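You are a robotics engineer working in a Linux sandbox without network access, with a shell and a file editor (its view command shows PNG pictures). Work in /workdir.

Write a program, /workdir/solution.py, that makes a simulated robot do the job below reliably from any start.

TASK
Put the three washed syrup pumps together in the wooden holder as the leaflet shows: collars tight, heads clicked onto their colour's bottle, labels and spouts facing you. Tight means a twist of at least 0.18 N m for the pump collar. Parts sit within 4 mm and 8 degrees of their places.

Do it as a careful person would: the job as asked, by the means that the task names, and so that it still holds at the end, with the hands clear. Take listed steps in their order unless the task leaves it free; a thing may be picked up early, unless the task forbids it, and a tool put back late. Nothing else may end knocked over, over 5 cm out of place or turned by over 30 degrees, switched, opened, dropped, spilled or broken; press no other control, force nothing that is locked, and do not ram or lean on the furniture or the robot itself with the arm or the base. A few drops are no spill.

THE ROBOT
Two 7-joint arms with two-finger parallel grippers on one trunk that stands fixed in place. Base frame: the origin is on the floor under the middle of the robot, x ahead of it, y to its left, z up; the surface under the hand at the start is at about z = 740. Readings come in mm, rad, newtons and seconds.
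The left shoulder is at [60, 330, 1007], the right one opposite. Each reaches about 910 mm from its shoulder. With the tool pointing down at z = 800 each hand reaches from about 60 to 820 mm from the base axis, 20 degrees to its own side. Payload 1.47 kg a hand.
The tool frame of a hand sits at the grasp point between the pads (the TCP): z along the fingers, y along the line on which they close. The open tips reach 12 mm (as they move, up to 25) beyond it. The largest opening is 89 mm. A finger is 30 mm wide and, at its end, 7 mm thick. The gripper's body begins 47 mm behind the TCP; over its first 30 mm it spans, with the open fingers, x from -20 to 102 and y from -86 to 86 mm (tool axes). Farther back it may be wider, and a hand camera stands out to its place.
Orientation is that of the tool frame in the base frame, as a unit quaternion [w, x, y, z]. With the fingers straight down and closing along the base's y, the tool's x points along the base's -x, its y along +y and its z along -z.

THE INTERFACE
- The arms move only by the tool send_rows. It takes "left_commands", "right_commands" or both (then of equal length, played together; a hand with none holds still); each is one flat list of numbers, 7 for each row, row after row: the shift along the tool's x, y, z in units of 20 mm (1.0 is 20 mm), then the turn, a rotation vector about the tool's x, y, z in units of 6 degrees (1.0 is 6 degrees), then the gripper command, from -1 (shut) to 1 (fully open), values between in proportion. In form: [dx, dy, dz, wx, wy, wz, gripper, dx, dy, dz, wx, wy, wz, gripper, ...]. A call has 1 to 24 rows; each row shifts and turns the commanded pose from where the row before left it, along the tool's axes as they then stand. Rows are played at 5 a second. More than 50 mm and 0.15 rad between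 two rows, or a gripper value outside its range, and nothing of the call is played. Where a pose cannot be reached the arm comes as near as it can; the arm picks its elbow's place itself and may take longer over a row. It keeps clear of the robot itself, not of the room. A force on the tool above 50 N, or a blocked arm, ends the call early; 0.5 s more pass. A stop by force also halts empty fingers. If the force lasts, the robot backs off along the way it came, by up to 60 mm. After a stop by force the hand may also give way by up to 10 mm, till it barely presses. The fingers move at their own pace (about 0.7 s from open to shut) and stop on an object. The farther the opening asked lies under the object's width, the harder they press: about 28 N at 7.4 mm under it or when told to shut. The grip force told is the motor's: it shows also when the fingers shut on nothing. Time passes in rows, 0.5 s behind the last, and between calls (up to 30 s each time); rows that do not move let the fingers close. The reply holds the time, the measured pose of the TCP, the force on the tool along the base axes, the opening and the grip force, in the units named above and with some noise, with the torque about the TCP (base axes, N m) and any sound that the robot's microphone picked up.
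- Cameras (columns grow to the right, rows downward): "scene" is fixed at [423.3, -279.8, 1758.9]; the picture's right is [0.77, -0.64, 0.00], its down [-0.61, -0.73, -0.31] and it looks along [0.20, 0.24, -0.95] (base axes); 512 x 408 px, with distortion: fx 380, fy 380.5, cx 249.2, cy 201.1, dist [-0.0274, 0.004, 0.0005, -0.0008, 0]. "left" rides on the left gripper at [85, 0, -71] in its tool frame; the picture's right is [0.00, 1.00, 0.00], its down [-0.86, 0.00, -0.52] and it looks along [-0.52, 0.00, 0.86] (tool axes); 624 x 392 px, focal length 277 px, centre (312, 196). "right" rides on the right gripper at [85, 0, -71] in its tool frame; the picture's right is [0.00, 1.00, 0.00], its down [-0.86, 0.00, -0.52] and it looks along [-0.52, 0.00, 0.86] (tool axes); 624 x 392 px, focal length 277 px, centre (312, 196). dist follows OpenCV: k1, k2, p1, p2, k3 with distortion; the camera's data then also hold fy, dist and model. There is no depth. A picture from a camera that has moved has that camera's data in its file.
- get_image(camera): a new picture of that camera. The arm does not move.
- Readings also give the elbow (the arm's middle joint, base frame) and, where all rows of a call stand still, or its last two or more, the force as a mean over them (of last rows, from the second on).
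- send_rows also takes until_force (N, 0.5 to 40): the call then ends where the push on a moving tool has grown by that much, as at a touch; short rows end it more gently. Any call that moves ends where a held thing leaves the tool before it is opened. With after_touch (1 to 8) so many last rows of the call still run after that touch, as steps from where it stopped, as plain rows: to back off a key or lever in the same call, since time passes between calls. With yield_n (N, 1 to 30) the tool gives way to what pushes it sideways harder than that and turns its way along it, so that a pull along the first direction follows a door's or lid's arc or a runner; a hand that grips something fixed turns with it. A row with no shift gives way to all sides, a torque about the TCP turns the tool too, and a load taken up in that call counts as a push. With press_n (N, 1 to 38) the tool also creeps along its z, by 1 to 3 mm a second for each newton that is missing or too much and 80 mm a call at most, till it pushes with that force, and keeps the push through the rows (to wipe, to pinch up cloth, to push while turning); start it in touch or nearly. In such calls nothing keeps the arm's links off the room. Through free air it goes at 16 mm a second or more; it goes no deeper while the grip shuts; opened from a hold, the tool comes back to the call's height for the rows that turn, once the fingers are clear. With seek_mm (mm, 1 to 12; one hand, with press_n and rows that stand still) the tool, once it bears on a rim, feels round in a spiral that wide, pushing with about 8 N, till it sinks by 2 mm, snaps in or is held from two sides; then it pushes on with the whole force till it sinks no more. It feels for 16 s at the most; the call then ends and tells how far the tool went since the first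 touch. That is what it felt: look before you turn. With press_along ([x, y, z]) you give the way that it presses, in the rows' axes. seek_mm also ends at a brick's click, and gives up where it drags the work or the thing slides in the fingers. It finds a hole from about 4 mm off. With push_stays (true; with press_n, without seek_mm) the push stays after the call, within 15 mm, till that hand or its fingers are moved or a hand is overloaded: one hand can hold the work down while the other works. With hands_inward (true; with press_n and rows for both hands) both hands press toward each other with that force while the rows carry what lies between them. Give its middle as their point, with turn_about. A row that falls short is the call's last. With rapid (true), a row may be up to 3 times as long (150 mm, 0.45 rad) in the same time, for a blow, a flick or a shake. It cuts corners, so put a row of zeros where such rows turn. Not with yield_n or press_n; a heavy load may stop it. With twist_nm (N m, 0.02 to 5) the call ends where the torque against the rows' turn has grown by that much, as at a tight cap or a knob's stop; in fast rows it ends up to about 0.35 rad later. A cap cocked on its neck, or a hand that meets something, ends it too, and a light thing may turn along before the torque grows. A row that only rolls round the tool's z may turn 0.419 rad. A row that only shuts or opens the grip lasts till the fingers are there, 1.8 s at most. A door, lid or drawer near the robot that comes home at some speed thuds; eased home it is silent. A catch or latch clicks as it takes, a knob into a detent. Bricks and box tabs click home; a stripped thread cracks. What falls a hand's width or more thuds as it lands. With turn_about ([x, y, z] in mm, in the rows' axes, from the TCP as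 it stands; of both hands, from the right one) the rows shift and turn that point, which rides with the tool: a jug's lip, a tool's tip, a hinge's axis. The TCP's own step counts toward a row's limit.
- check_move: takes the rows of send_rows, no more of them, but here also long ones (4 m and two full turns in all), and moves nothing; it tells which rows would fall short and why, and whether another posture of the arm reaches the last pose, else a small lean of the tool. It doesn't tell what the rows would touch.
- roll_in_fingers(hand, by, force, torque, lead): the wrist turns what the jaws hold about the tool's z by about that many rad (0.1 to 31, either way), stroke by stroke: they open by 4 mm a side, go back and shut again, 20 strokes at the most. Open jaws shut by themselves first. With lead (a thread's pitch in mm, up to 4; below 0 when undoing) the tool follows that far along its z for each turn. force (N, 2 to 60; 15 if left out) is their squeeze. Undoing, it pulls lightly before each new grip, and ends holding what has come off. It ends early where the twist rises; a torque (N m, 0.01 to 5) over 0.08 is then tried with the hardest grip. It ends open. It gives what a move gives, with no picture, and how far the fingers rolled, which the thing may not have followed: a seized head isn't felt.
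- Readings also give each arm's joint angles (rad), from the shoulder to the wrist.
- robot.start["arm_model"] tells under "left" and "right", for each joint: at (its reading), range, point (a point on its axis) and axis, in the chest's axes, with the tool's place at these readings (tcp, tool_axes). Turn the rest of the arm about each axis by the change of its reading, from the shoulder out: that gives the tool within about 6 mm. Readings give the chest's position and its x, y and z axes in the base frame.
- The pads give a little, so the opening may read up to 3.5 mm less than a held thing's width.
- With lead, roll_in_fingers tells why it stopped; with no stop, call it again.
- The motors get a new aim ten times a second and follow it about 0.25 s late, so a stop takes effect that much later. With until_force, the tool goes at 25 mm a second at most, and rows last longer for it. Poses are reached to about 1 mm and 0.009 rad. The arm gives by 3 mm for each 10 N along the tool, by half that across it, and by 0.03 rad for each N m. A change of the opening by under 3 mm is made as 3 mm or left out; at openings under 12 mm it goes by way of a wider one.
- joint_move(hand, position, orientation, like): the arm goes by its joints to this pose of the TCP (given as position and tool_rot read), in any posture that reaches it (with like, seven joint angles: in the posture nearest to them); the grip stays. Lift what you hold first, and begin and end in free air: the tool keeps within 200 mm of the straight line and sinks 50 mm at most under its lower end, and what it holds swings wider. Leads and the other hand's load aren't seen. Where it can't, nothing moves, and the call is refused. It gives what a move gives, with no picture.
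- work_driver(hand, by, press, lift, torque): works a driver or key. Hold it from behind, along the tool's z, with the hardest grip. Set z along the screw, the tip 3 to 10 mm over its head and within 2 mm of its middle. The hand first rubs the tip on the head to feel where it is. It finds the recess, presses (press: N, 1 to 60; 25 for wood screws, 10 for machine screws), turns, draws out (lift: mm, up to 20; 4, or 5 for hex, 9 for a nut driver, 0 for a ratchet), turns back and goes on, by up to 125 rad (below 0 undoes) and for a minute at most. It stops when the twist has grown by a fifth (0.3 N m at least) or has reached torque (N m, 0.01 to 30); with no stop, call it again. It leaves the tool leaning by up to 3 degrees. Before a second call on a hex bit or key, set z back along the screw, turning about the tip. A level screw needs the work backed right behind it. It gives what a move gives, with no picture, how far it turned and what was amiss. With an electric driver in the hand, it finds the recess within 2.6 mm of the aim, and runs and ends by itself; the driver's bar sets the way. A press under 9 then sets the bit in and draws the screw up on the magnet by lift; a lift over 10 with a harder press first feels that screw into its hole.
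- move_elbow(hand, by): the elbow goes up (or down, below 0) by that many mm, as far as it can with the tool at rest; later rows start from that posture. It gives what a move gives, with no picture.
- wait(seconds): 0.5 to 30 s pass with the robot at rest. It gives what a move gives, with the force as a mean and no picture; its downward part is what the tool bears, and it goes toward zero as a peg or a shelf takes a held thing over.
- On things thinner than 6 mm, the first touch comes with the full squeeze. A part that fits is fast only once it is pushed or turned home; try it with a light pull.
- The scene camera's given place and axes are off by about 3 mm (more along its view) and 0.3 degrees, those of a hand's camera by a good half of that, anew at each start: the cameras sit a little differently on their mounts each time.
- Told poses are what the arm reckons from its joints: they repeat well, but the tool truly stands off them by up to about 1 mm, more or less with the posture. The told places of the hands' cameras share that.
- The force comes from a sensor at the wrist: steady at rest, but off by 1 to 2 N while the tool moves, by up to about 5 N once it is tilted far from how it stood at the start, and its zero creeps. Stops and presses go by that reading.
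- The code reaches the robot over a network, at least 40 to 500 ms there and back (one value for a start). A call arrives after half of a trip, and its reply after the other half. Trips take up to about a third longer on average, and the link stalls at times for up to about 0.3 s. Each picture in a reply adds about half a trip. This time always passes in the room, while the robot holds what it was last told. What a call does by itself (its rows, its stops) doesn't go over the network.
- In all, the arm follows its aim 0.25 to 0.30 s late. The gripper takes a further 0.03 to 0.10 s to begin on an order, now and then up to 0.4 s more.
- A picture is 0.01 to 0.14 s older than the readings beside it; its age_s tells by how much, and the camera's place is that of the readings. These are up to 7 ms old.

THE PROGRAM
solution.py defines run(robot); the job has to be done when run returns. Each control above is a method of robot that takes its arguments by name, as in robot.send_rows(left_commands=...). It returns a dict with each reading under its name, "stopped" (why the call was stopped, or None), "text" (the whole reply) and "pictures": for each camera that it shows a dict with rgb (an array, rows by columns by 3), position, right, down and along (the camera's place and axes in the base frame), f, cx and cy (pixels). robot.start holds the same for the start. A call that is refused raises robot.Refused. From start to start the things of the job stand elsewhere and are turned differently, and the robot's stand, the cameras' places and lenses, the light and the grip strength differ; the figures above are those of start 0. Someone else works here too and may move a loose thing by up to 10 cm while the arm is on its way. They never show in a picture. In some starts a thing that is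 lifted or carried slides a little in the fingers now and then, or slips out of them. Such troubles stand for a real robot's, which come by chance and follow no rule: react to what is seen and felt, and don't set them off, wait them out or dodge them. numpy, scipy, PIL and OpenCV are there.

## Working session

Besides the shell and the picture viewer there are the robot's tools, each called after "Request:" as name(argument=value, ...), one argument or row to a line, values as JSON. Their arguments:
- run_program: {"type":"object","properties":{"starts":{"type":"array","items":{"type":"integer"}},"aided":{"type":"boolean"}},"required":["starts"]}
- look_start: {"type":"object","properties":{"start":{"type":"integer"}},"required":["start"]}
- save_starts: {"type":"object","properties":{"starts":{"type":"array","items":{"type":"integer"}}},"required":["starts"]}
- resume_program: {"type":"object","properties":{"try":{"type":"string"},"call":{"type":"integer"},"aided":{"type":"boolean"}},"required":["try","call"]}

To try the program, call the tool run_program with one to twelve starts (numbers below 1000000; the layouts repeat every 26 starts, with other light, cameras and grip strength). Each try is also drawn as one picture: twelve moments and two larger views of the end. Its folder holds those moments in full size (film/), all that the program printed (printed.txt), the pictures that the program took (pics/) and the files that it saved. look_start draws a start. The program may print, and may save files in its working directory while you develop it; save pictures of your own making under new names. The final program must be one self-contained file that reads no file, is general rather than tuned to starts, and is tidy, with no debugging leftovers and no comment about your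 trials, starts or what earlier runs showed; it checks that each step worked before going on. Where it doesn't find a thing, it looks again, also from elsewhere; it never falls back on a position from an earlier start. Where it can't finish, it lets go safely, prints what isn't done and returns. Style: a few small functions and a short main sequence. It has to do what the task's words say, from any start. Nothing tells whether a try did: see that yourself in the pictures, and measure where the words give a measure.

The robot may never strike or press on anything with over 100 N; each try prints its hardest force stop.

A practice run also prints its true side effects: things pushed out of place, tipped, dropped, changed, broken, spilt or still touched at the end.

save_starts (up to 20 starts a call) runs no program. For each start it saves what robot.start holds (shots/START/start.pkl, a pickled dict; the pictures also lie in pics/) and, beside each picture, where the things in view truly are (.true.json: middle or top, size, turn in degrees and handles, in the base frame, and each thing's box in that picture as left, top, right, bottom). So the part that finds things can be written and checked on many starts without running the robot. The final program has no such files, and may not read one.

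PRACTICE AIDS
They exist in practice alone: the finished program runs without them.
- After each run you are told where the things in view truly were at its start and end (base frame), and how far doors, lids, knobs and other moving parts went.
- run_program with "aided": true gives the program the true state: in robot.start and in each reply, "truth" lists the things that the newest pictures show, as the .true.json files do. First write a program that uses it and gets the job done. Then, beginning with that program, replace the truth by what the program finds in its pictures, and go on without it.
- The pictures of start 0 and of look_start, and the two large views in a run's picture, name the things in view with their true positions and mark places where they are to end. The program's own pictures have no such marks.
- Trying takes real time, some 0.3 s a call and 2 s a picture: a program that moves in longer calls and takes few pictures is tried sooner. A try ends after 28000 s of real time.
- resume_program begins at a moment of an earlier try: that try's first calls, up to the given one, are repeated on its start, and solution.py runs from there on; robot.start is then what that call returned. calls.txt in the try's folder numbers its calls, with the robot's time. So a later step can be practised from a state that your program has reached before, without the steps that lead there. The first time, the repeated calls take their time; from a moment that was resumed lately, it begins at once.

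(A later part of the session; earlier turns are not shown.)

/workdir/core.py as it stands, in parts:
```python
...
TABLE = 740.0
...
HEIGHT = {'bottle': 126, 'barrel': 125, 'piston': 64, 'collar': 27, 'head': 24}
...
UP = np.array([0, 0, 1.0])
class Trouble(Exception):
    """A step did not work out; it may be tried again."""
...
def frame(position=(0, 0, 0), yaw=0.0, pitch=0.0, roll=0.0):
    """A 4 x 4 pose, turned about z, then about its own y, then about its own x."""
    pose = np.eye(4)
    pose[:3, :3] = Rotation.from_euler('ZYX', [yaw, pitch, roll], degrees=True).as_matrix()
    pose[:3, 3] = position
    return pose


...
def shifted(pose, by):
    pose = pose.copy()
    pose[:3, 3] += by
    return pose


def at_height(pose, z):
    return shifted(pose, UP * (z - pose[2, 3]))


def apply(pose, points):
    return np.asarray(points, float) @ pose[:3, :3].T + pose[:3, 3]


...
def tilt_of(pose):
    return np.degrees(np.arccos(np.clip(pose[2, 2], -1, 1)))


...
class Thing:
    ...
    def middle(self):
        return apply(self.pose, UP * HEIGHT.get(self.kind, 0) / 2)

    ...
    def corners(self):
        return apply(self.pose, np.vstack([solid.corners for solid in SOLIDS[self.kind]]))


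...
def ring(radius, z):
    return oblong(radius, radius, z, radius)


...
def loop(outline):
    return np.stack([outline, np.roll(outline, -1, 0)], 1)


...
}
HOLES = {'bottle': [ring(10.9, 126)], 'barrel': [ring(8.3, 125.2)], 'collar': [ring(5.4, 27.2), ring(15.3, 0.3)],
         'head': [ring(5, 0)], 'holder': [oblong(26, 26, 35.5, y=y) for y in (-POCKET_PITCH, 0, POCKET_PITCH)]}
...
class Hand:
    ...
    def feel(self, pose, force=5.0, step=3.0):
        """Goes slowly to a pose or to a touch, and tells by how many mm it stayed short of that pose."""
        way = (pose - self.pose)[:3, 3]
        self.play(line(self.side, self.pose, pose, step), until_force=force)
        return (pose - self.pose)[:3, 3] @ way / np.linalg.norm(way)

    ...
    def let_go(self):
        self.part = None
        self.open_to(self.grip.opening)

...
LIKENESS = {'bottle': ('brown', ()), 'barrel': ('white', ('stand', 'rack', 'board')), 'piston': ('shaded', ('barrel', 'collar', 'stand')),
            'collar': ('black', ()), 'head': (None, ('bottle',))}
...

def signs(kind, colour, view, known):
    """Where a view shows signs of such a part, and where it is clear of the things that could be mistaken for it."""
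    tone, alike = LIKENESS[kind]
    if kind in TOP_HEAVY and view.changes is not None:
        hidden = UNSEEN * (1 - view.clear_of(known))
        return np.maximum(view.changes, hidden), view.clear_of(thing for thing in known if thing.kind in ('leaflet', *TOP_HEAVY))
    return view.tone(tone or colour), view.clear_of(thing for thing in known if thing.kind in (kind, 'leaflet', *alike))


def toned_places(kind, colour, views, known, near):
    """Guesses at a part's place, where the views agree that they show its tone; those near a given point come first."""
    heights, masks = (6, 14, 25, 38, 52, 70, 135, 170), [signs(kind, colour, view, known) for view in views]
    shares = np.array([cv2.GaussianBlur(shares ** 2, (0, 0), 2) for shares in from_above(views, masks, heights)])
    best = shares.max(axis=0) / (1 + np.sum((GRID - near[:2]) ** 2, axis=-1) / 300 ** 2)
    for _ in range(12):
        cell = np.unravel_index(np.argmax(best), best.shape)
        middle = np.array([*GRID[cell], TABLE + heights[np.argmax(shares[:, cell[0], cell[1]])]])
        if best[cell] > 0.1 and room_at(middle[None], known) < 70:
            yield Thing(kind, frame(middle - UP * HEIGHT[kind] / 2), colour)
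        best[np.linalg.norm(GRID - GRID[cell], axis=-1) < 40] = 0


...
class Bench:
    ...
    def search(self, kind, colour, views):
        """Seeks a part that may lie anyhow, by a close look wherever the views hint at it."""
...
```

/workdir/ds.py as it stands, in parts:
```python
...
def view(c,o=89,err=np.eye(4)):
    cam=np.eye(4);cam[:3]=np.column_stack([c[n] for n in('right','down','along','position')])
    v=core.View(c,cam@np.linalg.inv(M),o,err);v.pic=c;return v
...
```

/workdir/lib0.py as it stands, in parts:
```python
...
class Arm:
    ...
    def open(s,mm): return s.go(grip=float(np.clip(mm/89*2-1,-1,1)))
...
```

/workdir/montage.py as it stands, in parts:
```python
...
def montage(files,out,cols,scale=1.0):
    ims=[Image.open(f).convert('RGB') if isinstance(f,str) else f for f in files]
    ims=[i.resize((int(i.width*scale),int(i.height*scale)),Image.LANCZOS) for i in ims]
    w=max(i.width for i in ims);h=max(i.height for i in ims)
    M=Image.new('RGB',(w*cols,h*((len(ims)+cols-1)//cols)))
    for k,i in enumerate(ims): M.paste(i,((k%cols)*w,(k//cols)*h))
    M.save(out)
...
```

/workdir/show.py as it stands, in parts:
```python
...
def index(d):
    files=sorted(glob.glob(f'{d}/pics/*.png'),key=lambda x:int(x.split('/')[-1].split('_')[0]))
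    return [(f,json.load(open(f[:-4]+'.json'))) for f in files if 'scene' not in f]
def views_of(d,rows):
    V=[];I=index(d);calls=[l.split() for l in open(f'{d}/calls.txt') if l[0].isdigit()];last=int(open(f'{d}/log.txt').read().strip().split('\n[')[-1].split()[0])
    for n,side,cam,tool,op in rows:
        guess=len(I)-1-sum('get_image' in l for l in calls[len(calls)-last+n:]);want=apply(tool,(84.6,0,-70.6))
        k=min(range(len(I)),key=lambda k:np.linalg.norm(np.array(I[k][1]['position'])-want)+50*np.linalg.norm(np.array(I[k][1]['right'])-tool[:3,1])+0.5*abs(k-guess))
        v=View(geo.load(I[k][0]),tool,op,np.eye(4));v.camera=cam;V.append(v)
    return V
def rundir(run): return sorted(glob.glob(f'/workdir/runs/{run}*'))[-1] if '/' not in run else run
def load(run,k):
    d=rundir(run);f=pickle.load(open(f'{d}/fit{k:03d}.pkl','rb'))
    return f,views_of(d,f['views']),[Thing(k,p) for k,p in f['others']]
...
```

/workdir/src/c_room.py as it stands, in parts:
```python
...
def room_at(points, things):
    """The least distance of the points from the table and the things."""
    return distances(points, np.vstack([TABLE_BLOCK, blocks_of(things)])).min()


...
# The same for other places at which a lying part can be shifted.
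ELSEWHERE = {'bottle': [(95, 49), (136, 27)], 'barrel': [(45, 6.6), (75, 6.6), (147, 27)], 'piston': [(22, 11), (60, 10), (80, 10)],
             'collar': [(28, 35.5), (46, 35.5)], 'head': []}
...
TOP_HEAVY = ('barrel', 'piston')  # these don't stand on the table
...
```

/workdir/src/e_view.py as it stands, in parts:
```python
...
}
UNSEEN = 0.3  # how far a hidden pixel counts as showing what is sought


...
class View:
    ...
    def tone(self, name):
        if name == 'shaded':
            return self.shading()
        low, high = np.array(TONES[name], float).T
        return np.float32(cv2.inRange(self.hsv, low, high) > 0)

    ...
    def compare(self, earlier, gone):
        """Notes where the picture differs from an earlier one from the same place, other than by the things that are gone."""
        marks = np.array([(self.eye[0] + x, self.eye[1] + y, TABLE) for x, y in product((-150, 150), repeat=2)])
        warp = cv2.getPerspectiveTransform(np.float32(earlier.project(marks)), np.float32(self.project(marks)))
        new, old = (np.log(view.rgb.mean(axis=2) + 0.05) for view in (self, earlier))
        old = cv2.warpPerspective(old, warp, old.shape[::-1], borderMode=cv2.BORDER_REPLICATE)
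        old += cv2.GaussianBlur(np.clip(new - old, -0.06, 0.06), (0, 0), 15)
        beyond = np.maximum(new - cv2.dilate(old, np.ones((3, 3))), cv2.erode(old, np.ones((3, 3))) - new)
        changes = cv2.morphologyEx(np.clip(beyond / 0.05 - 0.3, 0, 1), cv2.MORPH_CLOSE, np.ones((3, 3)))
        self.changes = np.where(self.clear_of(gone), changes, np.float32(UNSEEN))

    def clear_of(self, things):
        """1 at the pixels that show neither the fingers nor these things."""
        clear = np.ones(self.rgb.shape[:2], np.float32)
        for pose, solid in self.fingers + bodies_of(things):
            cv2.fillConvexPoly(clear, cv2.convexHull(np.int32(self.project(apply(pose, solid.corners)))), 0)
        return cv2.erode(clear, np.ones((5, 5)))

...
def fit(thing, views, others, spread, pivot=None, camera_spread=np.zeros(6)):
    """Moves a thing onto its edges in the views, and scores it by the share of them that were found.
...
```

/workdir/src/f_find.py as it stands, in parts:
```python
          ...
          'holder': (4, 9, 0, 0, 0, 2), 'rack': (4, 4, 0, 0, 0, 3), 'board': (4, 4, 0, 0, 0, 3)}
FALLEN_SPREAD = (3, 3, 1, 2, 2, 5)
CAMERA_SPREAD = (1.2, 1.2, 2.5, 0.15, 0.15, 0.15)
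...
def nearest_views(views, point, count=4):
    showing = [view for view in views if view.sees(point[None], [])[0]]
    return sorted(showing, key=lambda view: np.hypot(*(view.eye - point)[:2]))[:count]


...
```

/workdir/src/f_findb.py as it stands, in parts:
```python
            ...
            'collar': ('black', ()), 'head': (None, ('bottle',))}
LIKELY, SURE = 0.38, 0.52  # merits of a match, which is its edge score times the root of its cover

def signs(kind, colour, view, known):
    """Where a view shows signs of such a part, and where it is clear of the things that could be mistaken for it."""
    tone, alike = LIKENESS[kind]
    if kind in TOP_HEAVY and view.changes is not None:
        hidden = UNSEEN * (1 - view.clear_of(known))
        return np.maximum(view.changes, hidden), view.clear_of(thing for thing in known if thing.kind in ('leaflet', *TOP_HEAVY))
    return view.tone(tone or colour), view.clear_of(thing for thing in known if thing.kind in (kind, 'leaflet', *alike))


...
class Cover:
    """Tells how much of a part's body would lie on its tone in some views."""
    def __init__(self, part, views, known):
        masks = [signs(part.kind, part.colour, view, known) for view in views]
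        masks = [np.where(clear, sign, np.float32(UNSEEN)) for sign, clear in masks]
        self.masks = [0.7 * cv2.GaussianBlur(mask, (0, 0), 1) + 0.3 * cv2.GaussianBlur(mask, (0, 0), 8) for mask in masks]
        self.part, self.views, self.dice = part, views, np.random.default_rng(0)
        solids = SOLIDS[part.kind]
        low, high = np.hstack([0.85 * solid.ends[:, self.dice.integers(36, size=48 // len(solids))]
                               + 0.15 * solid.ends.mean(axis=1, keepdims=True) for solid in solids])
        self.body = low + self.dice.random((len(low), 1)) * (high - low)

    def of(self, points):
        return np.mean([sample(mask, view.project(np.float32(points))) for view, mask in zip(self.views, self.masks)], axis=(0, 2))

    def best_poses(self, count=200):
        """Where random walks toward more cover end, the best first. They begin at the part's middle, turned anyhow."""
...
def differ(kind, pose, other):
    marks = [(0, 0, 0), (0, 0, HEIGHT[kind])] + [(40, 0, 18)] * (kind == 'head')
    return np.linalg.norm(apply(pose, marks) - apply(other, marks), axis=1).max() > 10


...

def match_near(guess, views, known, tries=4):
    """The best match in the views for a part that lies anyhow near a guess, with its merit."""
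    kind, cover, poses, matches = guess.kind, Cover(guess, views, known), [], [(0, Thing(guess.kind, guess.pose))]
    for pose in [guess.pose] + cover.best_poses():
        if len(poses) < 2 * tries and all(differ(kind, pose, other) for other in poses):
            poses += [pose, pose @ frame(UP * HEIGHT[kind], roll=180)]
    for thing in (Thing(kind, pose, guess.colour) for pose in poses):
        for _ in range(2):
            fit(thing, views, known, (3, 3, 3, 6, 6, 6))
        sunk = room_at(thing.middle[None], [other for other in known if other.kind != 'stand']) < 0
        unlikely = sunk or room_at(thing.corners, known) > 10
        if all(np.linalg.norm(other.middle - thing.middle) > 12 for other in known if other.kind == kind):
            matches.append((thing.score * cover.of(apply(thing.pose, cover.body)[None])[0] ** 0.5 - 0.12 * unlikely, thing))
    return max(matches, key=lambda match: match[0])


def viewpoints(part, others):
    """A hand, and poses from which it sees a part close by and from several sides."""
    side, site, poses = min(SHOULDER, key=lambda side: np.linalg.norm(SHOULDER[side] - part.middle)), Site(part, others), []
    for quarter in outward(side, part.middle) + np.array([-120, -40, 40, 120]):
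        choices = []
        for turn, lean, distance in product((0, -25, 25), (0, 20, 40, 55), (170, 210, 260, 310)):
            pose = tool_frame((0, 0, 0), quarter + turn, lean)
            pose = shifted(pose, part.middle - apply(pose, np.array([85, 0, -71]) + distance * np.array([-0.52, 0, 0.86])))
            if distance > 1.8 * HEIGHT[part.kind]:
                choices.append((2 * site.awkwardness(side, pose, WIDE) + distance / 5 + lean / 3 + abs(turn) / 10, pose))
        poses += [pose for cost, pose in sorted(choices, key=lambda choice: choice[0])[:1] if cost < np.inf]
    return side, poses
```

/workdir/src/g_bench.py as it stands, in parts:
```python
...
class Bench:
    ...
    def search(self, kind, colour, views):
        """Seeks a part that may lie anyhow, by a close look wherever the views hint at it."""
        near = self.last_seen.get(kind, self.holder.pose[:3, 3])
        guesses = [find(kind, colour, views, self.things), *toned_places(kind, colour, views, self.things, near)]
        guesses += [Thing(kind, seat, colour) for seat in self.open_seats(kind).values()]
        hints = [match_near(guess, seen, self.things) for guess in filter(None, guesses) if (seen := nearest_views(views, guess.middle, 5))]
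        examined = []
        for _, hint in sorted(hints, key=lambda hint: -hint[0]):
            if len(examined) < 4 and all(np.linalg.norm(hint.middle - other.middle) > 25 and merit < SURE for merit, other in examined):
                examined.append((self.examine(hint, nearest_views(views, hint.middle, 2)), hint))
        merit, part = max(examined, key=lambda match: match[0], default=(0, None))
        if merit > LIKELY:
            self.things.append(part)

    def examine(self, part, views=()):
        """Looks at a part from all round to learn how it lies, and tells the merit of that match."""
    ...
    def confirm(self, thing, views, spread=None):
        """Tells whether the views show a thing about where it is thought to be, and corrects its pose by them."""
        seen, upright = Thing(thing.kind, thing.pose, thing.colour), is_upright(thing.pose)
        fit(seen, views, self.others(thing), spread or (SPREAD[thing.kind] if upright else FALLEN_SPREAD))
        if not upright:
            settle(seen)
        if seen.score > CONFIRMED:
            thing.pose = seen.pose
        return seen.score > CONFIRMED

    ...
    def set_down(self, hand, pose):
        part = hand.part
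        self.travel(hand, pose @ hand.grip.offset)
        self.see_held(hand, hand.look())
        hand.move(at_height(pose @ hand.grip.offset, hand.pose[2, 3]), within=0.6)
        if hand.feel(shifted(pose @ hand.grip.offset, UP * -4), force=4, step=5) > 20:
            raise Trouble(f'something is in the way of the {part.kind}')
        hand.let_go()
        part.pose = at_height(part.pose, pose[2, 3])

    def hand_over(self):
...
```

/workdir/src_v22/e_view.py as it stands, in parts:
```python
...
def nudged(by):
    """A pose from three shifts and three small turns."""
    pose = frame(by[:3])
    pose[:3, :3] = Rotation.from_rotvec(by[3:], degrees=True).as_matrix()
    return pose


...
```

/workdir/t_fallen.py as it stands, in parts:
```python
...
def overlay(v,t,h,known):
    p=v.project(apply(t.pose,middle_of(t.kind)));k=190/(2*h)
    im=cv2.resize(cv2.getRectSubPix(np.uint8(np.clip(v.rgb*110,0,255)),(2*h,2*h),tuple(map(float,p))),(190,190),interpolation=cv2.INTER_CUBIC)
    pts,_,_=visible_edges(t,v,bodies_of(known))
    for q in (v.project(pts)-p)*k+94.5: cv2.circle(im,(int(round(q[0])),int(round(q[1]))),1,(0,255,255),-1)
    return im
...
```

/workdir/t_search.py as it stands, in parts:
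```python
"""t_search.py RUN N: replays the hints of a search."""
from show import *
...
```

View /workdir/v/a.png

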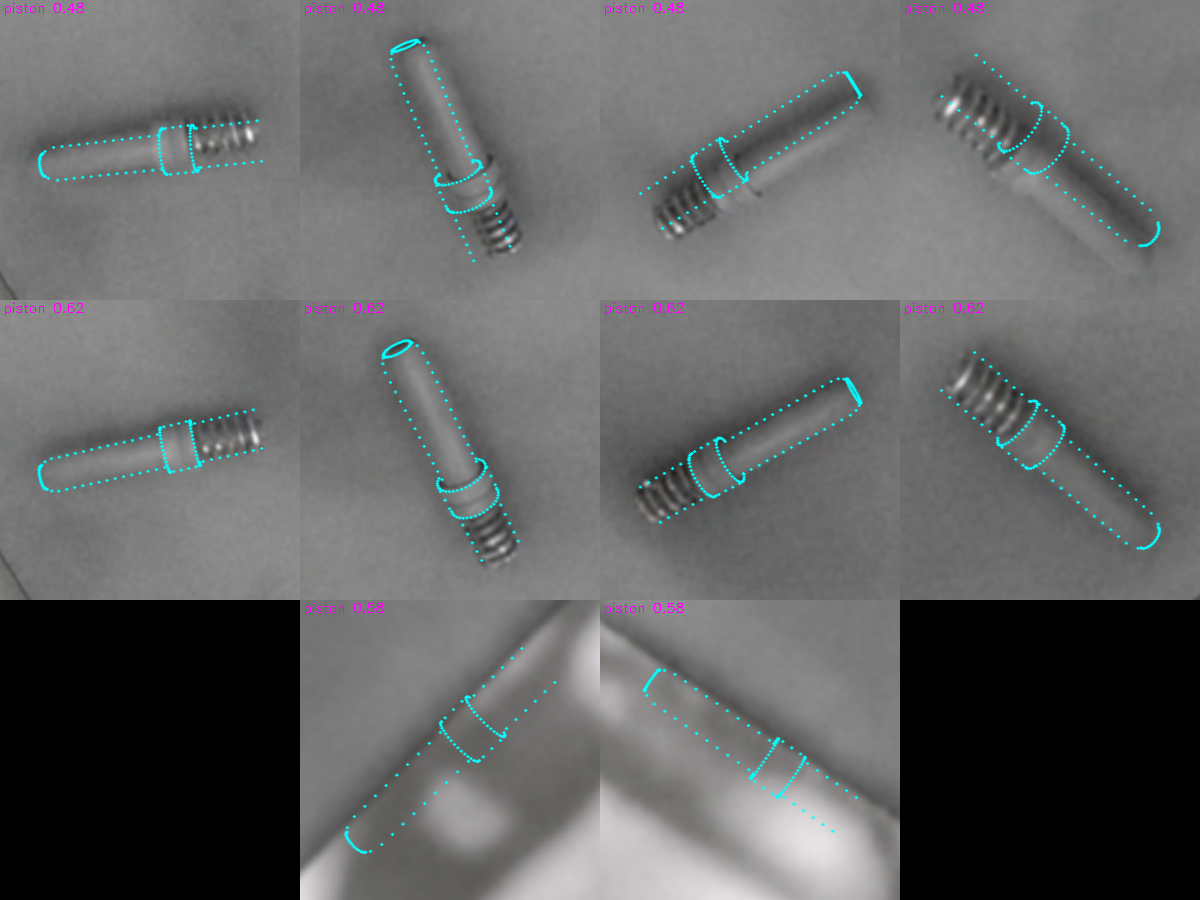

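```bash
cd /workdir && python - <<'EOF'
def sub(path,old,new,count=1):
    s=open(path).read();assert old in s,(path,old);open(path,'w').write(s.replace(old,new,count))
sub('src/e_view.py','''        changes = cv2.morphologyEx(np.clip(beyond / 0.05 - 0.3, 0, 1), cv2.MORPH_CLOSE, np.ones((3, 3)))
        self.changes = np.where(self.clear_of(gone), changes, np.float32(UNSEEN))
''','''        changes = cv2.morphologyEx(np.clip(beyond / 0.05 - 0.3, 0, 1), cv2.MORPH_CLOSE, np.ones((3, 3)))
        self.changes = np.where(self.clear_of(gone), changes, np.float32(np.nan))
''')
sub('src/e_view.py','from the same place, other than by the things that are gone."""','from the same place; unknown where things are gone."""')
sub('src/e_view.py',"UNSEEN = 0.3  # how far a hidden pixel counts as showing what is sought\n","")
sub('src/f_findb.py',"LIKELY, SURE = 0.38, 0.52 ","UNSEEN = 0.3  # how far a hidden pixel counts as showing what is sought\nLIKELY, SURE = 0.38, 0.5 ")
sub('src/f_findb.py','''    if kind in TOP_HEAVY and view.changes is not None:
        hidden = UNSEEN * (1 - view.clear_of(known))
        return np.maximum(view.changes, hidden), view.clear_of(thing for thing in known if thing.kind in ('leaflet', *TOP_HEAVY))
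    return view.tone(tone or colour), view.clear_of(thing for thing in known if thing.kind in (kind, 'leaflet', *alike))
''','''    sign = view.tone(tone or colour)
    if kind in TOP_HEAVY and view.changes is not None:
        sign, alike = np.where(np.isnan(view.changes), sign, view.changes), TOP_HEAVY
        sign = np.maximum(sign, UNSEEN * (1 - view.clear_of(known)))
    return sign, view.clear_of(thing for thing in known if thing.kind in (kind, 'leaflet', *alike))
''')
sub('src/f_findb.py','''        masks = [signs(part.kind, part.colour, view, known) for view in views]
        masks = [np.where(clear''','''        views = [view for view in views if part.kind in TOP_HEAVY and view.changes is not None] or views
        masks = [signs(part.kind, part.colour, view, known) for view in views]
        masks = [np.where(clear''')
s=open('src/f_findb.py').read()
a=s.index("def match_near");b=s.index("def viewpoints")
s=s[:a]+'''def at_rest(part):
    """The nearest pose in which a part can rest on the table: that with the lowest middle."""
    planes = ConvexHull(part.corners - part.middle).equations
    slants = np.degrees(np.arccos(np.clip(-planes[:, 2], -1, 1)))
    *normal, depth = planes[np.argmin(0.02 * slants + 99 * (slants > 20) - planes[:, 3])]
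    turn = Rotation.align_vectors(-UP, normal)[0].as_rotvec(degrees=True)
    return nudged((*part.middle[:2], TABLE - depth, *turn)) @ shifted(part.pose, -part.middle)


def match_near(guess, views, known, tries=4):
    """The best match in the views for a part that lies anyhow near a guess, with its merit."""
    kind, cover, poses, matches = guess.kind, Cover(guess, views, known), [], [(0, Thing(guess.kind, guess.pose))]
    for pose in [guess.pose] + cover.best_poses():
        if len(poses) < 2 * tries and all(differ(kind, pose, other) for other in poses):
            poses += [pose, pose @ frame(UP * HEIGHT[kind], roll=180)]
    starts = [(Thing(kind, pose, guess.colour), (3, 3, 3, 6, 6, 6), 0) for pose in poses]
    starts += [(Thing(kind, at_rest(thing), guess.colour), RESTING_SPREAD, 0.03)
               for thing, *_ in starts if thing.corners[:, 2].min() < TABLE + 8]
    for thing, spread, bonus in starts:
        for _ in range(2):
            fit(thing, views, known, spread)
        sunk = room_at(thing.middle[None], [other for other in known if other.kind != 'stand']) < 0
        if sunk or thing.corners[:, 2].min() < TABLE - 3 or room_at(thing.corners, known) > 10:
            bonus = -0.12
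        if all(np.linalg.norm(other.middle - thing.middle) > 12 for other in known if other.kind == kind):
            matches.append((thing.score * cover.of(apply(thing.pose, cover.body)[None])[0] ** 0.5 + bonus, thing))
    return max(matches, key=lambda match: match[0])


'''+s[b:]
open('src/f_findb.py','w').write(s)
sub('src/f_find.py',"FALLEN_SPREAD = (3, 3, 1, 2, 2, 5)","RESTING_SPREAD = (3.5, 3.5, 0.3, 0.7, 0.7, 6)")
sub('src/g_bench.py',"FALLEN_SPREAD","RESTING_SPREAD")
sub('src/g_bench.py',"self.examine(hint, nearest_views(views, hint.middle, 2))","self.examine(hint, nearest_views(views, hint.middle, 3))")
sub('src/g_bench.py','''        if hand.feel(shifted(pose @ hand.grip.offset, UP * -4), force=4, step=5) > 20:
            raise Trouble(f'something is in the way of the {part.kind}')
        hand.let_go()
        part.pose = at_height(part.pose, pose[2, 3])
''','''        goal, short = shifted(pose @ hand.grip.offset, UP * -4), np.inf
        while short > 10 and short - 2 > (short := hand.feel(goal, force=4, step=5)):
            pass  # a part that has swung in the fingers gives way till it lies flat
        if short > 20 and pose is not hand.origin:
            raise Trouble(f'something is in the way of the {part.kind}')
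        hand.let_go()
        part.pose = at_height(part.pose, pose[2, 3])
''')
sub('src/c_room.py',"ELSEWHERE = {'bottle': [(95, 49), (136, 27)],","ELSEWHERE = {'bottle': [(72, 49), (90, 49)],")
EOF
./build.sh; export OMP_NUM_THREADS=1 OPENBLAS_NUM_THREADS=1; python t_search.py 026_start0 399;  python t_search.py 026_start2 446; cat > t_ex.py <<'EOF'
"""t_ex.py RUN searchN k...: replays examines."""
from show import *
np.set_printoptions(precision=1,suppress=True)
d=rundir(sys.argv[1]);kind,colour,things,last,rows,earlier=pickle.load(open(f'{d}/search{sys.argv[2]}.pkl','rb'));S=views_of(d,rows)
for v,e,(_,g) in zip(S,views_of(d,[e[0] for e in earlier]),earlier): v.compare(e,g)
ims=[]
for k in sys.argv[3:]:
    f,V,O=load(d,int(k));g=Thing(kind,f['before'],colour);V=nearest_views(S,g.middle,3)+[v for v,r in zip(V,f['views']) if r[0]>int(sys.argv[2])]
    m,t=match_near(g,V,O,tries=6);print(k,t.middle,f'merit {m:.2f} edge {t.score:.2f} tilt {tilt_of(t.pose):.1f}')
    ims+=[overlay(v,t,O) or Image.new('RGB',(300,300)) for v in V[-4:]]
montage.montage(ims,'/workdir/v/a.png',4)
EOF
python t_ex.py 026_start0 399 92 95; python t_ex.py 026_start0 483 109; python t_ex.py 026_start2 446 103 104; python t_ex.py 026_start3 291 69
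```

```text
[ 366. -316.  746.] -> [ 350. -311.  747.] merit 0.54 edge 0.59 tilt 93
[ 326. -306.  746.] -> [ 350. -312.  746.] merit 0.56 edge 0.60 tilt 89
[ 428. -384.  765.] -> [ 429. -385.  772.] merit 0.29 edge 0.34 tilt 0
[ 668. -252.  875.] -> [ 673. -240.  862.] merit 0.26 edge 0.30 tilt 139
[ 268. -248.  746.] -> [ 264. -252.  746.] merit 0.05 edge 0.02 tilt 93
[ 280. -192.  754.] -> [ 279. -192.  772.] merit 0.03 edge 0.00 tilt 0
[ 268. -296.  810.] -> [ 266. -242.  746.] merit 0.03 edge 0.00 tilt 93
[ 246. -214.  746.] -> [ 270. -238.  775.] merit 0.05 edge 0.05 tilt 148
11.999199151992798
[ 554. -566.  765.] -> [ 552. -566.  774.] merit 0.70 edge 0.83 tilt 2
[ 688. -396.  792.] -> [ 688. -394.  780.] merit 0.32 edge 0.34 tilt 179
[ 658. -462.  875.] -> [ 660. -414.  878.] merit 0.26 edge 0.30 tilt 26
[ 660. -362.  875.] -> [ 672. -387.  811.] merit 0.32 edge 0.38 tilt 156
[ 656. -420.  875.] -> [ 648. -413.  870.] merit 0.29 edge 0.35 tilt 39
[ 680. -226.  746.] -> [ 699. -229.  742.] merit 0.25 edge 0.41 tilt 174
[ 694. -436.  754.] -> [ 689. -394.  791.] merit 0.34 edge 0.36 tilt 176
[ 716. -244.  765.] -> [ 717. -247.  772.] merit 0.29 edge 0.29 tilt 180
[ 710. -320.  910.] -> [ 678. -355.  861.] merit 0.25 edge 0.33 tilt 127
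[ 644. -324.  875.] -> [ 662. -356.  878.] merit 0.26 edge 0.28 tilt 154
[ 726. -204.  746.] -> [ 692. -222.  746.] merit 0.14 edge 0.12 tilt 93
22.286635875701904
92 [ 350.2 -312.   746.6] merit 0.41 edge 0.45 tilt 93.1
95 [558.8 -48.5 789.3] merit 0.24 edge 0.36 tilt 35.1
109 [ 350.1 -312.5  746.5] merit 0.44 edge 0.49 tilt 92.2
103 [ 695.3 -405.9  746.2] merit 0.50 edge 0.57 tilt 92.8
104 [ 550.8 -565.7  776. ] merit 0.59 edge 0.66 tilt 0.2
69 [ 680.6 -363.3  816.7] merit 0.69 edge 0.88 tilt 0.5
```

```bash
cd /workdir && python - <<'EOF'
def sub(path,old,new,count=1):
    s=open(path).read();assert old in s,(path,old);open(path,'w').write(s.replace(old,new,count))
s=open('src/f_findb.py').read()
a=s.index("def signs");b=s.index("def toned_places")
s=s[:a]+'''def signs(kind, colour, view, known):
    """Where a view shows signs of such a part, and where it is clear of the things that could be mistaken for it."""
    tone, alike = LIKENESS[kind]
    sign, clear = view.tone(tone or colour), view.clear_of(thing for thing in known if thing.kind in (kind, 'leaflet', *alike))
    if kind in TOP_HEAVY and view.changes is not None:
        sign = np.maximum(np.where(np.isnan(view.changes), sign * clear, view.changes), UNSEEN * (1 - view.clear_of(known)))
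        clear = view.clear_of(thing for thing in known if thing.kind in ('leaflet', *TOP_HEAVY))
    return sign, clear


'''+s[b:]
open('src/f_findb.py','w').write(s)
sub('src/b_shapes.py',"HOLES = {'bottle'","# Other lines that show: the rims of holes, and the coils of the piston's spring.\nMARKS = {'piston': [ring(5.5, z) for z in (4, 7, 10, 13, 16)],\n         'bottle'")
for f in ('e_view','f_find'):
    s=open(f'src/{f}.py').read().replace('HOLES','MARKS').replace("[loop(hole) for hole in MARKS","[loop(mark) for mark in MARKS");open(f'src/{f}.py','w').write(s)
s=open('t_ex.py').read().replace("    ims+=","    u=Thing(kind,t.pose@frame(UP*HEIGHT[kind],roll=180));fit(u,V,O,RESTING_SPREAD);fit(u,V,O,RESTING_SPREAD);print('   flipped',round(u.score,2))\n    ims+=");open('t_ex.py','w').write(s)
EOF
./build.sh; export OMP_NUM_THREADS=1 OPENBLAS_NUM_THREADS=1;python t_ex.py 026_start0 399 92 95; python t_ex.py 026_start0 483 109; python t_ex.py 026_start2 446 103 104; python t_ex.py 026_start0 571 126; cat > t_tmp.py <<'EOF'
from show import *
np.set_printoptions(precision=1,suppress=True)
import core,re
for run in ('025_start318','026_start2','026_start3','022_start319'):
  d=rundir(run)
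  for l in open(d+'/log.txt'):
    if m:=re.search(r'fit#(\d+) see_held piston',l):
        f,V,O=load(d,int(m[1]));t=Thing('piston',f['before']);fit(t,V,O,f['spread'],f['pivot'])
        print(run,m[1],f'{f["score"]:.2f} {t.score:.2f}',(f['after']-f['before'])[:3,3],(t.pose-f['before'])[:3,3])
EOF
python t_tmp.py
```

```text
92 [ 349.2 -318.1  746.7] merit 0.44 edge 0.52 tilt 87.7
   flipped 0.35
95 [557.7 -48.2 788.8] merit 0.22 edge 0.32 tilt 34.2
   flipped 0.28
109 [ 349.9 -312.6  746.4] merit 0.44 edge 0.48 tilt 92.5
   flipped 0.32
103 [ 695.5 -400.   746.2] merit 0.34 edge 0.45 tilt 92.8
   flipped 0.41
104 [ 550.8 -565.7  776. ] merit 0.59 edge 0.66 tilt 0.2
   flipped 0.25
126 [ 350.9 -311.4  746.9] merit 0.39 edge 0.45 tilt 93.2
   flipped 0.33
025_start318 44 0.69 0.74 [-0.   0.1  0.3] [0.  0.3 0.3]
025_start318 50 0.71 0.73 [-0.3  0.1 -0.2] [0.9 0.6 0.1]
025_start318 56 0.66 0.63 [-0.4  0.4  0.4] [0.5 0.6 0.5]
026_start2 108 0.62 0.56 [ 0.3 -0.1 -0. ] [-0.  -0.2 -0.1]
026_start2 114 0.46 0.55 [-0.3 -0.3  0.5] [-0.3 -0.4  0.5]
026_start2 120 0.67 0.66 [-0.4 -0.5  0.1] [-0.1 -0.5  0.1]
026_start3 102 0.72 0.74 [-0.2  0.2 -0.9] [-0.1  0.4 -0.9]
026_start3 108 0.75 0.73 [-0.4  0.4 -0.2] [-0.1  0.6 -0.1]
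026_start3 114 0.31 0.55 [-0.1  0.1 -1.4] [-0.3  0.6 -1.3]
022_start319 48 0.55 0.62 [ 0.1  0.2 -0.1] [0.5 0.6 0. ]
022_start319 54 0.69 0.65 [ 0.3  0.2 -0.1] [ 0.3  0.2 -0.1]
022_start319 60 0.50 0.58 [0.2 0.2 0.9] [0.8 0.3 0.9]
```

```bash
cd /workdir && ls && cat inject.json && wc -l src/*.py && cat build.sh && cat src/a_head.py src/b_shapes.py
```

```text
__pycache__
boards.json
build.sh
case0.pkl
core.py
dev.py
ds.py
ev.sh
exp_drop.py
exp_meet.py
geo.py
holders.json
inject.json
lg.sh
lib0.py
montage.py
pics
runs
shots
show.py
sol_dev.py
solution.py
src
src_v22
src_v25
start0
t_dims.py
t_dropview.py
t_ex.py
t_fallen.py
t_find.py
t_fit.py
t_hand.py
t_pist.py
t_plan.py
t_plan2.py
t_search.py
t_survey.py
t_thin.py
t_tmp.py
t_top.py
t_why.py
tab.py
truthlay.py
v
["bottle","barrel","piston","collar","head"]
  127 src/a_head.py
   92 src/b_shapes.py
  289 src/c_room.py
  124 src/d_hand.py
  184 src/e_view.py
  108 src/f_find.py
  122 src/f_findb.py
  271 src/g_bench.py
  243 src/h_task.py
 1560 total
#!/bin/bash
cd /workdir; cat src/*.py > core.py
"""Puts three syrup pumps together in their wooden holder, in the order of the leaflet.

The right hand does all the fitting, with a fresh close look before each grip and each fit. A part that it can't
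take from straight above is first carried to a free spot by whichever hand reaches it.
Lengths are in mm and angles in degrees. A part's frame has its origin at the foot of its axis, z up along the
axis and x toward the label or spout.
"""
from dataclasses import dataclass, field
from itertools import cycle, product

import cv2
import numpy as np
from scipy.ndimage import gaussian_filter1d
from scipy.spatial import ConvexHull
from scipy.spatial.transform import Rotation

TABLE = 740.0
HOLDER_TOP = TABLE + 35.5
POCKET_PITCH = 90.0
COLOURS = ('yellow', 'red', 'green')  # from left to right, as the leaflet shows them
KINDS = ('bottle', 'barrel', 'piston', 'collar', 'head')  # in the order in which they are fitted
HEIGHT = {'bottle': 126, 'barrel': 125, 'piston': 64, 'collar': 27, 'head': 24}
SEAT = {'bottle': TABLE + 4, 'barrel': TABLE + 14, 'piston': TABLE + 109, 'collar': TABLE + 114.5, 'head': TABLE + 161}
SHOULDER = {'left': np.array([60, 330, 1007.0]), 'right': np.array([60, -330, 1007.0])}
WIDE = 89.0
UP = np.array([0, 0, 1.0])


class Trouble(Exception):
    """A step did not work out; it may be tried again."""


class Short(Trouble):
    """An arm did not get all the way to a pose."""


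# ---------------------------------------------------------------- frames

def frame(position=(0, 0, 0), yaw=0.0, pitch=0.0, roll=0.0):
    """A 4 x 4 pose, turned about z, then about its own y, then about its own x."""
    pose = np.eye(4)
    pose[:3, :3] = Rotation.from_euler('ZYX', [yaw, pitch, roll], degrees=True).as_matrix()
    pose[:3, 3] = position
    return pose


def tool_frame(position, yaw, lean=0.0, roll=0.0):
    """A tool pose with the camera toward yaw and the fingers down, swung toward yaw by lean and to its left by roll."""
    return frame(position, yaw) @ nudged((0, 0, 0, roll, -lean, 0)) * [1, -1, -1, 1]


def tool_angles(pose):
    """The yaw, lean and roll of tool_frame."""
    turn = Rotation.from_matrix(pose[:3, :3] * [1, -1, -1])
    yaw = wrap(2 * np.degrees(np.arctan2(*turn.as_quat()[2:])))
    roll, pitch, _ = (Rotation.from_euler('z', -yaw, degrees=True) * turn).as_rotvec(degrees=True)
    return np.array([yaw, -pitch, roll])


def heading(tool):
    """The yaw of a tool pose without roll, even one whose fingers point up."""
    return np.degrees(np.arctan2(tool[0, 1], -tool[1, 1]))


def nudged(by):
    """A pose from three shifts and a rotation vector."""
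    pose = frame(by[:3])
    pose[:3, :3] = Rotation.from_rotvec(by[3:], degrees=True).as_matrix()
    return pose


def shifted(pose, by):
    pose = pose.copy()
    pose[:3, 3] += by
    return pose


def at_height(pose, z):
    return shifted(pose, UP * (z - pose[2, 3]))


def apply(pose, points):
    return np.asarray(points, float) @ pose[:3, :3].T + pose[:3, 3]


def wrap(angle):
    return (angle + 180) % 360 - 180


def yaw_of(pose):
    return np.degrees(np.arctan2(pose[1, 0], pose[0, 0]))


def tilt_of(pose):
    return np.degrees(np.arccos(np.clip(pose[2, 2], -1, 1)))


def is_upright(pose):
    return tilt_of(pose) < 10


def gap(pose, other):
    """The level distance between two poses."""
    return np.hypot(*(pose[:2, 3] - other[:2, 3]))


def outward(side, position):
    """The direction in which a point lies from a shoulder."""
    return np.degrees(np.arctan2(position[1] - SHOULDER[side][1], position[0] - SHOULDER[side][0]))


@dataclass(eq=False)
class Thing:
    kind: str
    pose: np.ndarray
    colour: str = None
    score: float = 0.0
    lost: bool = False  # its pose can't be trusted
    tried: list = field(default_factory=list)  # the grips with which it did not get to its place

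    @property
    def middle(self):
        return apply(self.pose, UP * HEIGHT.get(self.kind, 0) / 2)

    @property
    def corners(self):
        return apply(self.pose, np.vstack([solid.corners for solid in SOLIDS[self.kind]]))


# ---------------------------------------------------------------- shapes of the things

def oblong(length, width, z, corner=0.0, y=0.0):
    """A level outline with these half sizes and rounded corners."""
    angles = np.radians(np.arange(5, 360, 10) if corner else np.arange(45, 360, 90))
    way = np.column_stack([np.cos(angles), np.sin(angles)])
    points = np.sign(way) * [length - corner, width - corner] + corner * way + [0, y]
    return np.column_stack([points, np.full(len(points), z)])


def ring(radius, z):
    return oblong(radius, radius, z, radius)


class Solid:
    """A convex body between two outlines, of which those named in rims show as edges."""

    def __init__(self, low, high, rims=(0, 1)):
        self.ends, self.rims = np.array([low, high]), rims
        self.corners = np.vstack(self.ends)
        self.middle = self.corners.mean(axis=0)
        self.radius = np.linalg.norm(self.corners - self.middle, axis=1).max()
        self.planes = np.unique(ConvexHull(self.corners).equations.round(4), axis=0)

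    def edges(self, eye):
        """The lines that may show from this viewpoint, as pairs of points."""
        low, high = self.ends
        facing = np.sum(np.cross(np.roll(low, -1, 0) - low, high - low) * (eye - low), axis=1) > 0
        turning = (facing != np.roll(facing, 1)) | (len(low) == 4)
        return np.concatenate([np.stack([low, high], 1)[turning]] + [loop(self.ends[k]) for k in self.rims])

    def hides(self, points, eye):
        depth = points @ self.planes[:, :3].T + self.planes[:, 3] + 0.15
        slope = (eye - points) @ self.planes[:, :3].T
        crossing = -depth / np.where(slope == 0, 1e-9, slope)
        enters = np.where(slope < 0, crossing, 0).max(axis=1).clip(0)
        leaves = np.where(slope >= 0, crossing, 1).min(axis=1).clip(None, 1)
        return enters < leaves


def loop(outline):
    return np.stack([outline, np.roll(outline, -1, 0)], 1)


def rod(radius, low, high, rims=(0, 1)):
    return Solid(ring(radius, low), ring(radius, high), rims)


def slab(length, width, low, high):
    return Solid(oblong(length, width, low), oblong(length, width, high))


def pipe(radius, start, end):
    way = np.subtract(end, start)
    pose = frame(start, pitch=np.degrees(np.arctan2(way[0], way[2])))
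    return Solid(apply(pose, ring(radius, 0)), apply(pose, ring(radius, np.linalg.norm(way))), ())


SOLIDS = {
    'bottle': [Solid(oblong(24.3, 24.3, 3, 7), oblong(24.3, 24.3, 96, 7), (0,)),
               Solid(oblong(24.3, 24.3, 96, 7), oblong(20.7, 20.7, 103, 7), ()), rod(13.4, 103, 126, (1,))],
    'barrel': [rod(3.3, 0, 76, (0,)), Solid(ring(5, 82), ring(10.2, 92), ()), rod(10.2, 92, 116.4, ()), rod(13.7, 116.4, 125.2)],
    'piston': [rod(5.5, 0, 19, ()), rod(6.5, 19, 27.6), rod(4.8, 27.6, 61.6, ()), Solid(ring(4.8, 61.6), ring(3.4, 64), (1,))],
    'collar': [Solid(ring(17.85, 0.4), ring(17.5, 26.1))],
    'head': [rod(8.7, 0, 12.3, (0,)), rod(12.9, 12.3, 23.7), pipe(3.1, (12, 0, 18.4), (46.5, 0, 17.2)),
             pipe(3, (46.5, 0, 17.2), (46.5, 0, 9))],
    'holder': [slab(37.5, 134.4, 0, 35.5)],
    'stand': [slab(85, 25, 127, 130)] + [Solid(*(oblong(1.5, 25, z) + (x, 0, 0) for z in (3, 127))) for x in (-83.5, 83.5)],
    'rack': [slab(80, 25, 0, 24)],
    'board': [slab(85, 25, 0, 12)],
    'leaflet': [Solid(oblong(110, 235, 0) + (105, 0, 0), oblong(110, 235, 105) + (105, 0, 0)),
                Solid(oblong(100, 220, 100) + (115, 0, 0), oblong(20, 220, 380) + (195, 0, 0))],
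}
# Other lines that show: the rims of holes, and the coils of the piston's spring.
MARKS = {'piston': [ring(5.5, z) for z in (4, 7, 10, 13, 16)],
         'bottle': [ring(10.9, 126)], 'barrel': [ring(8.3, 125.2)], 'collar': [ring(5.4, 27.2), ring(15.3, 0.3)],
         'head': [ring(5, 0)], 'holder': [oblong(26, 26, 35.5, y=y) for y in (-POCKET_PITCH, 0, POCKET_PITCH)]}


def tip_reach(opening):
    """How far the fingertips stand beyond the TCP; they swing forward as they close."""
    return np.sqrt(55 ** 2 - (opening / 2 - 9) ** 2) - 30


def finger_solids(opening):
    """Bodies in the tool frame that amply cover the pads and their links."""
    y, tip = opening / 2, tip_reach(opening)
    outlines = [(16, 5.5, tip + 2, y + 4), (17, 10, tip - 40, y + 8.5), (17, 13, tip - 48, y + 12), (17, 22, -62, 42)]
    return [Solid(*(oblong(length, width, z, y=side * middle) for length, width, z, middle in pair))
            for side in (-1, 1) for pair in zip(outlines, outlines[1:])]
```

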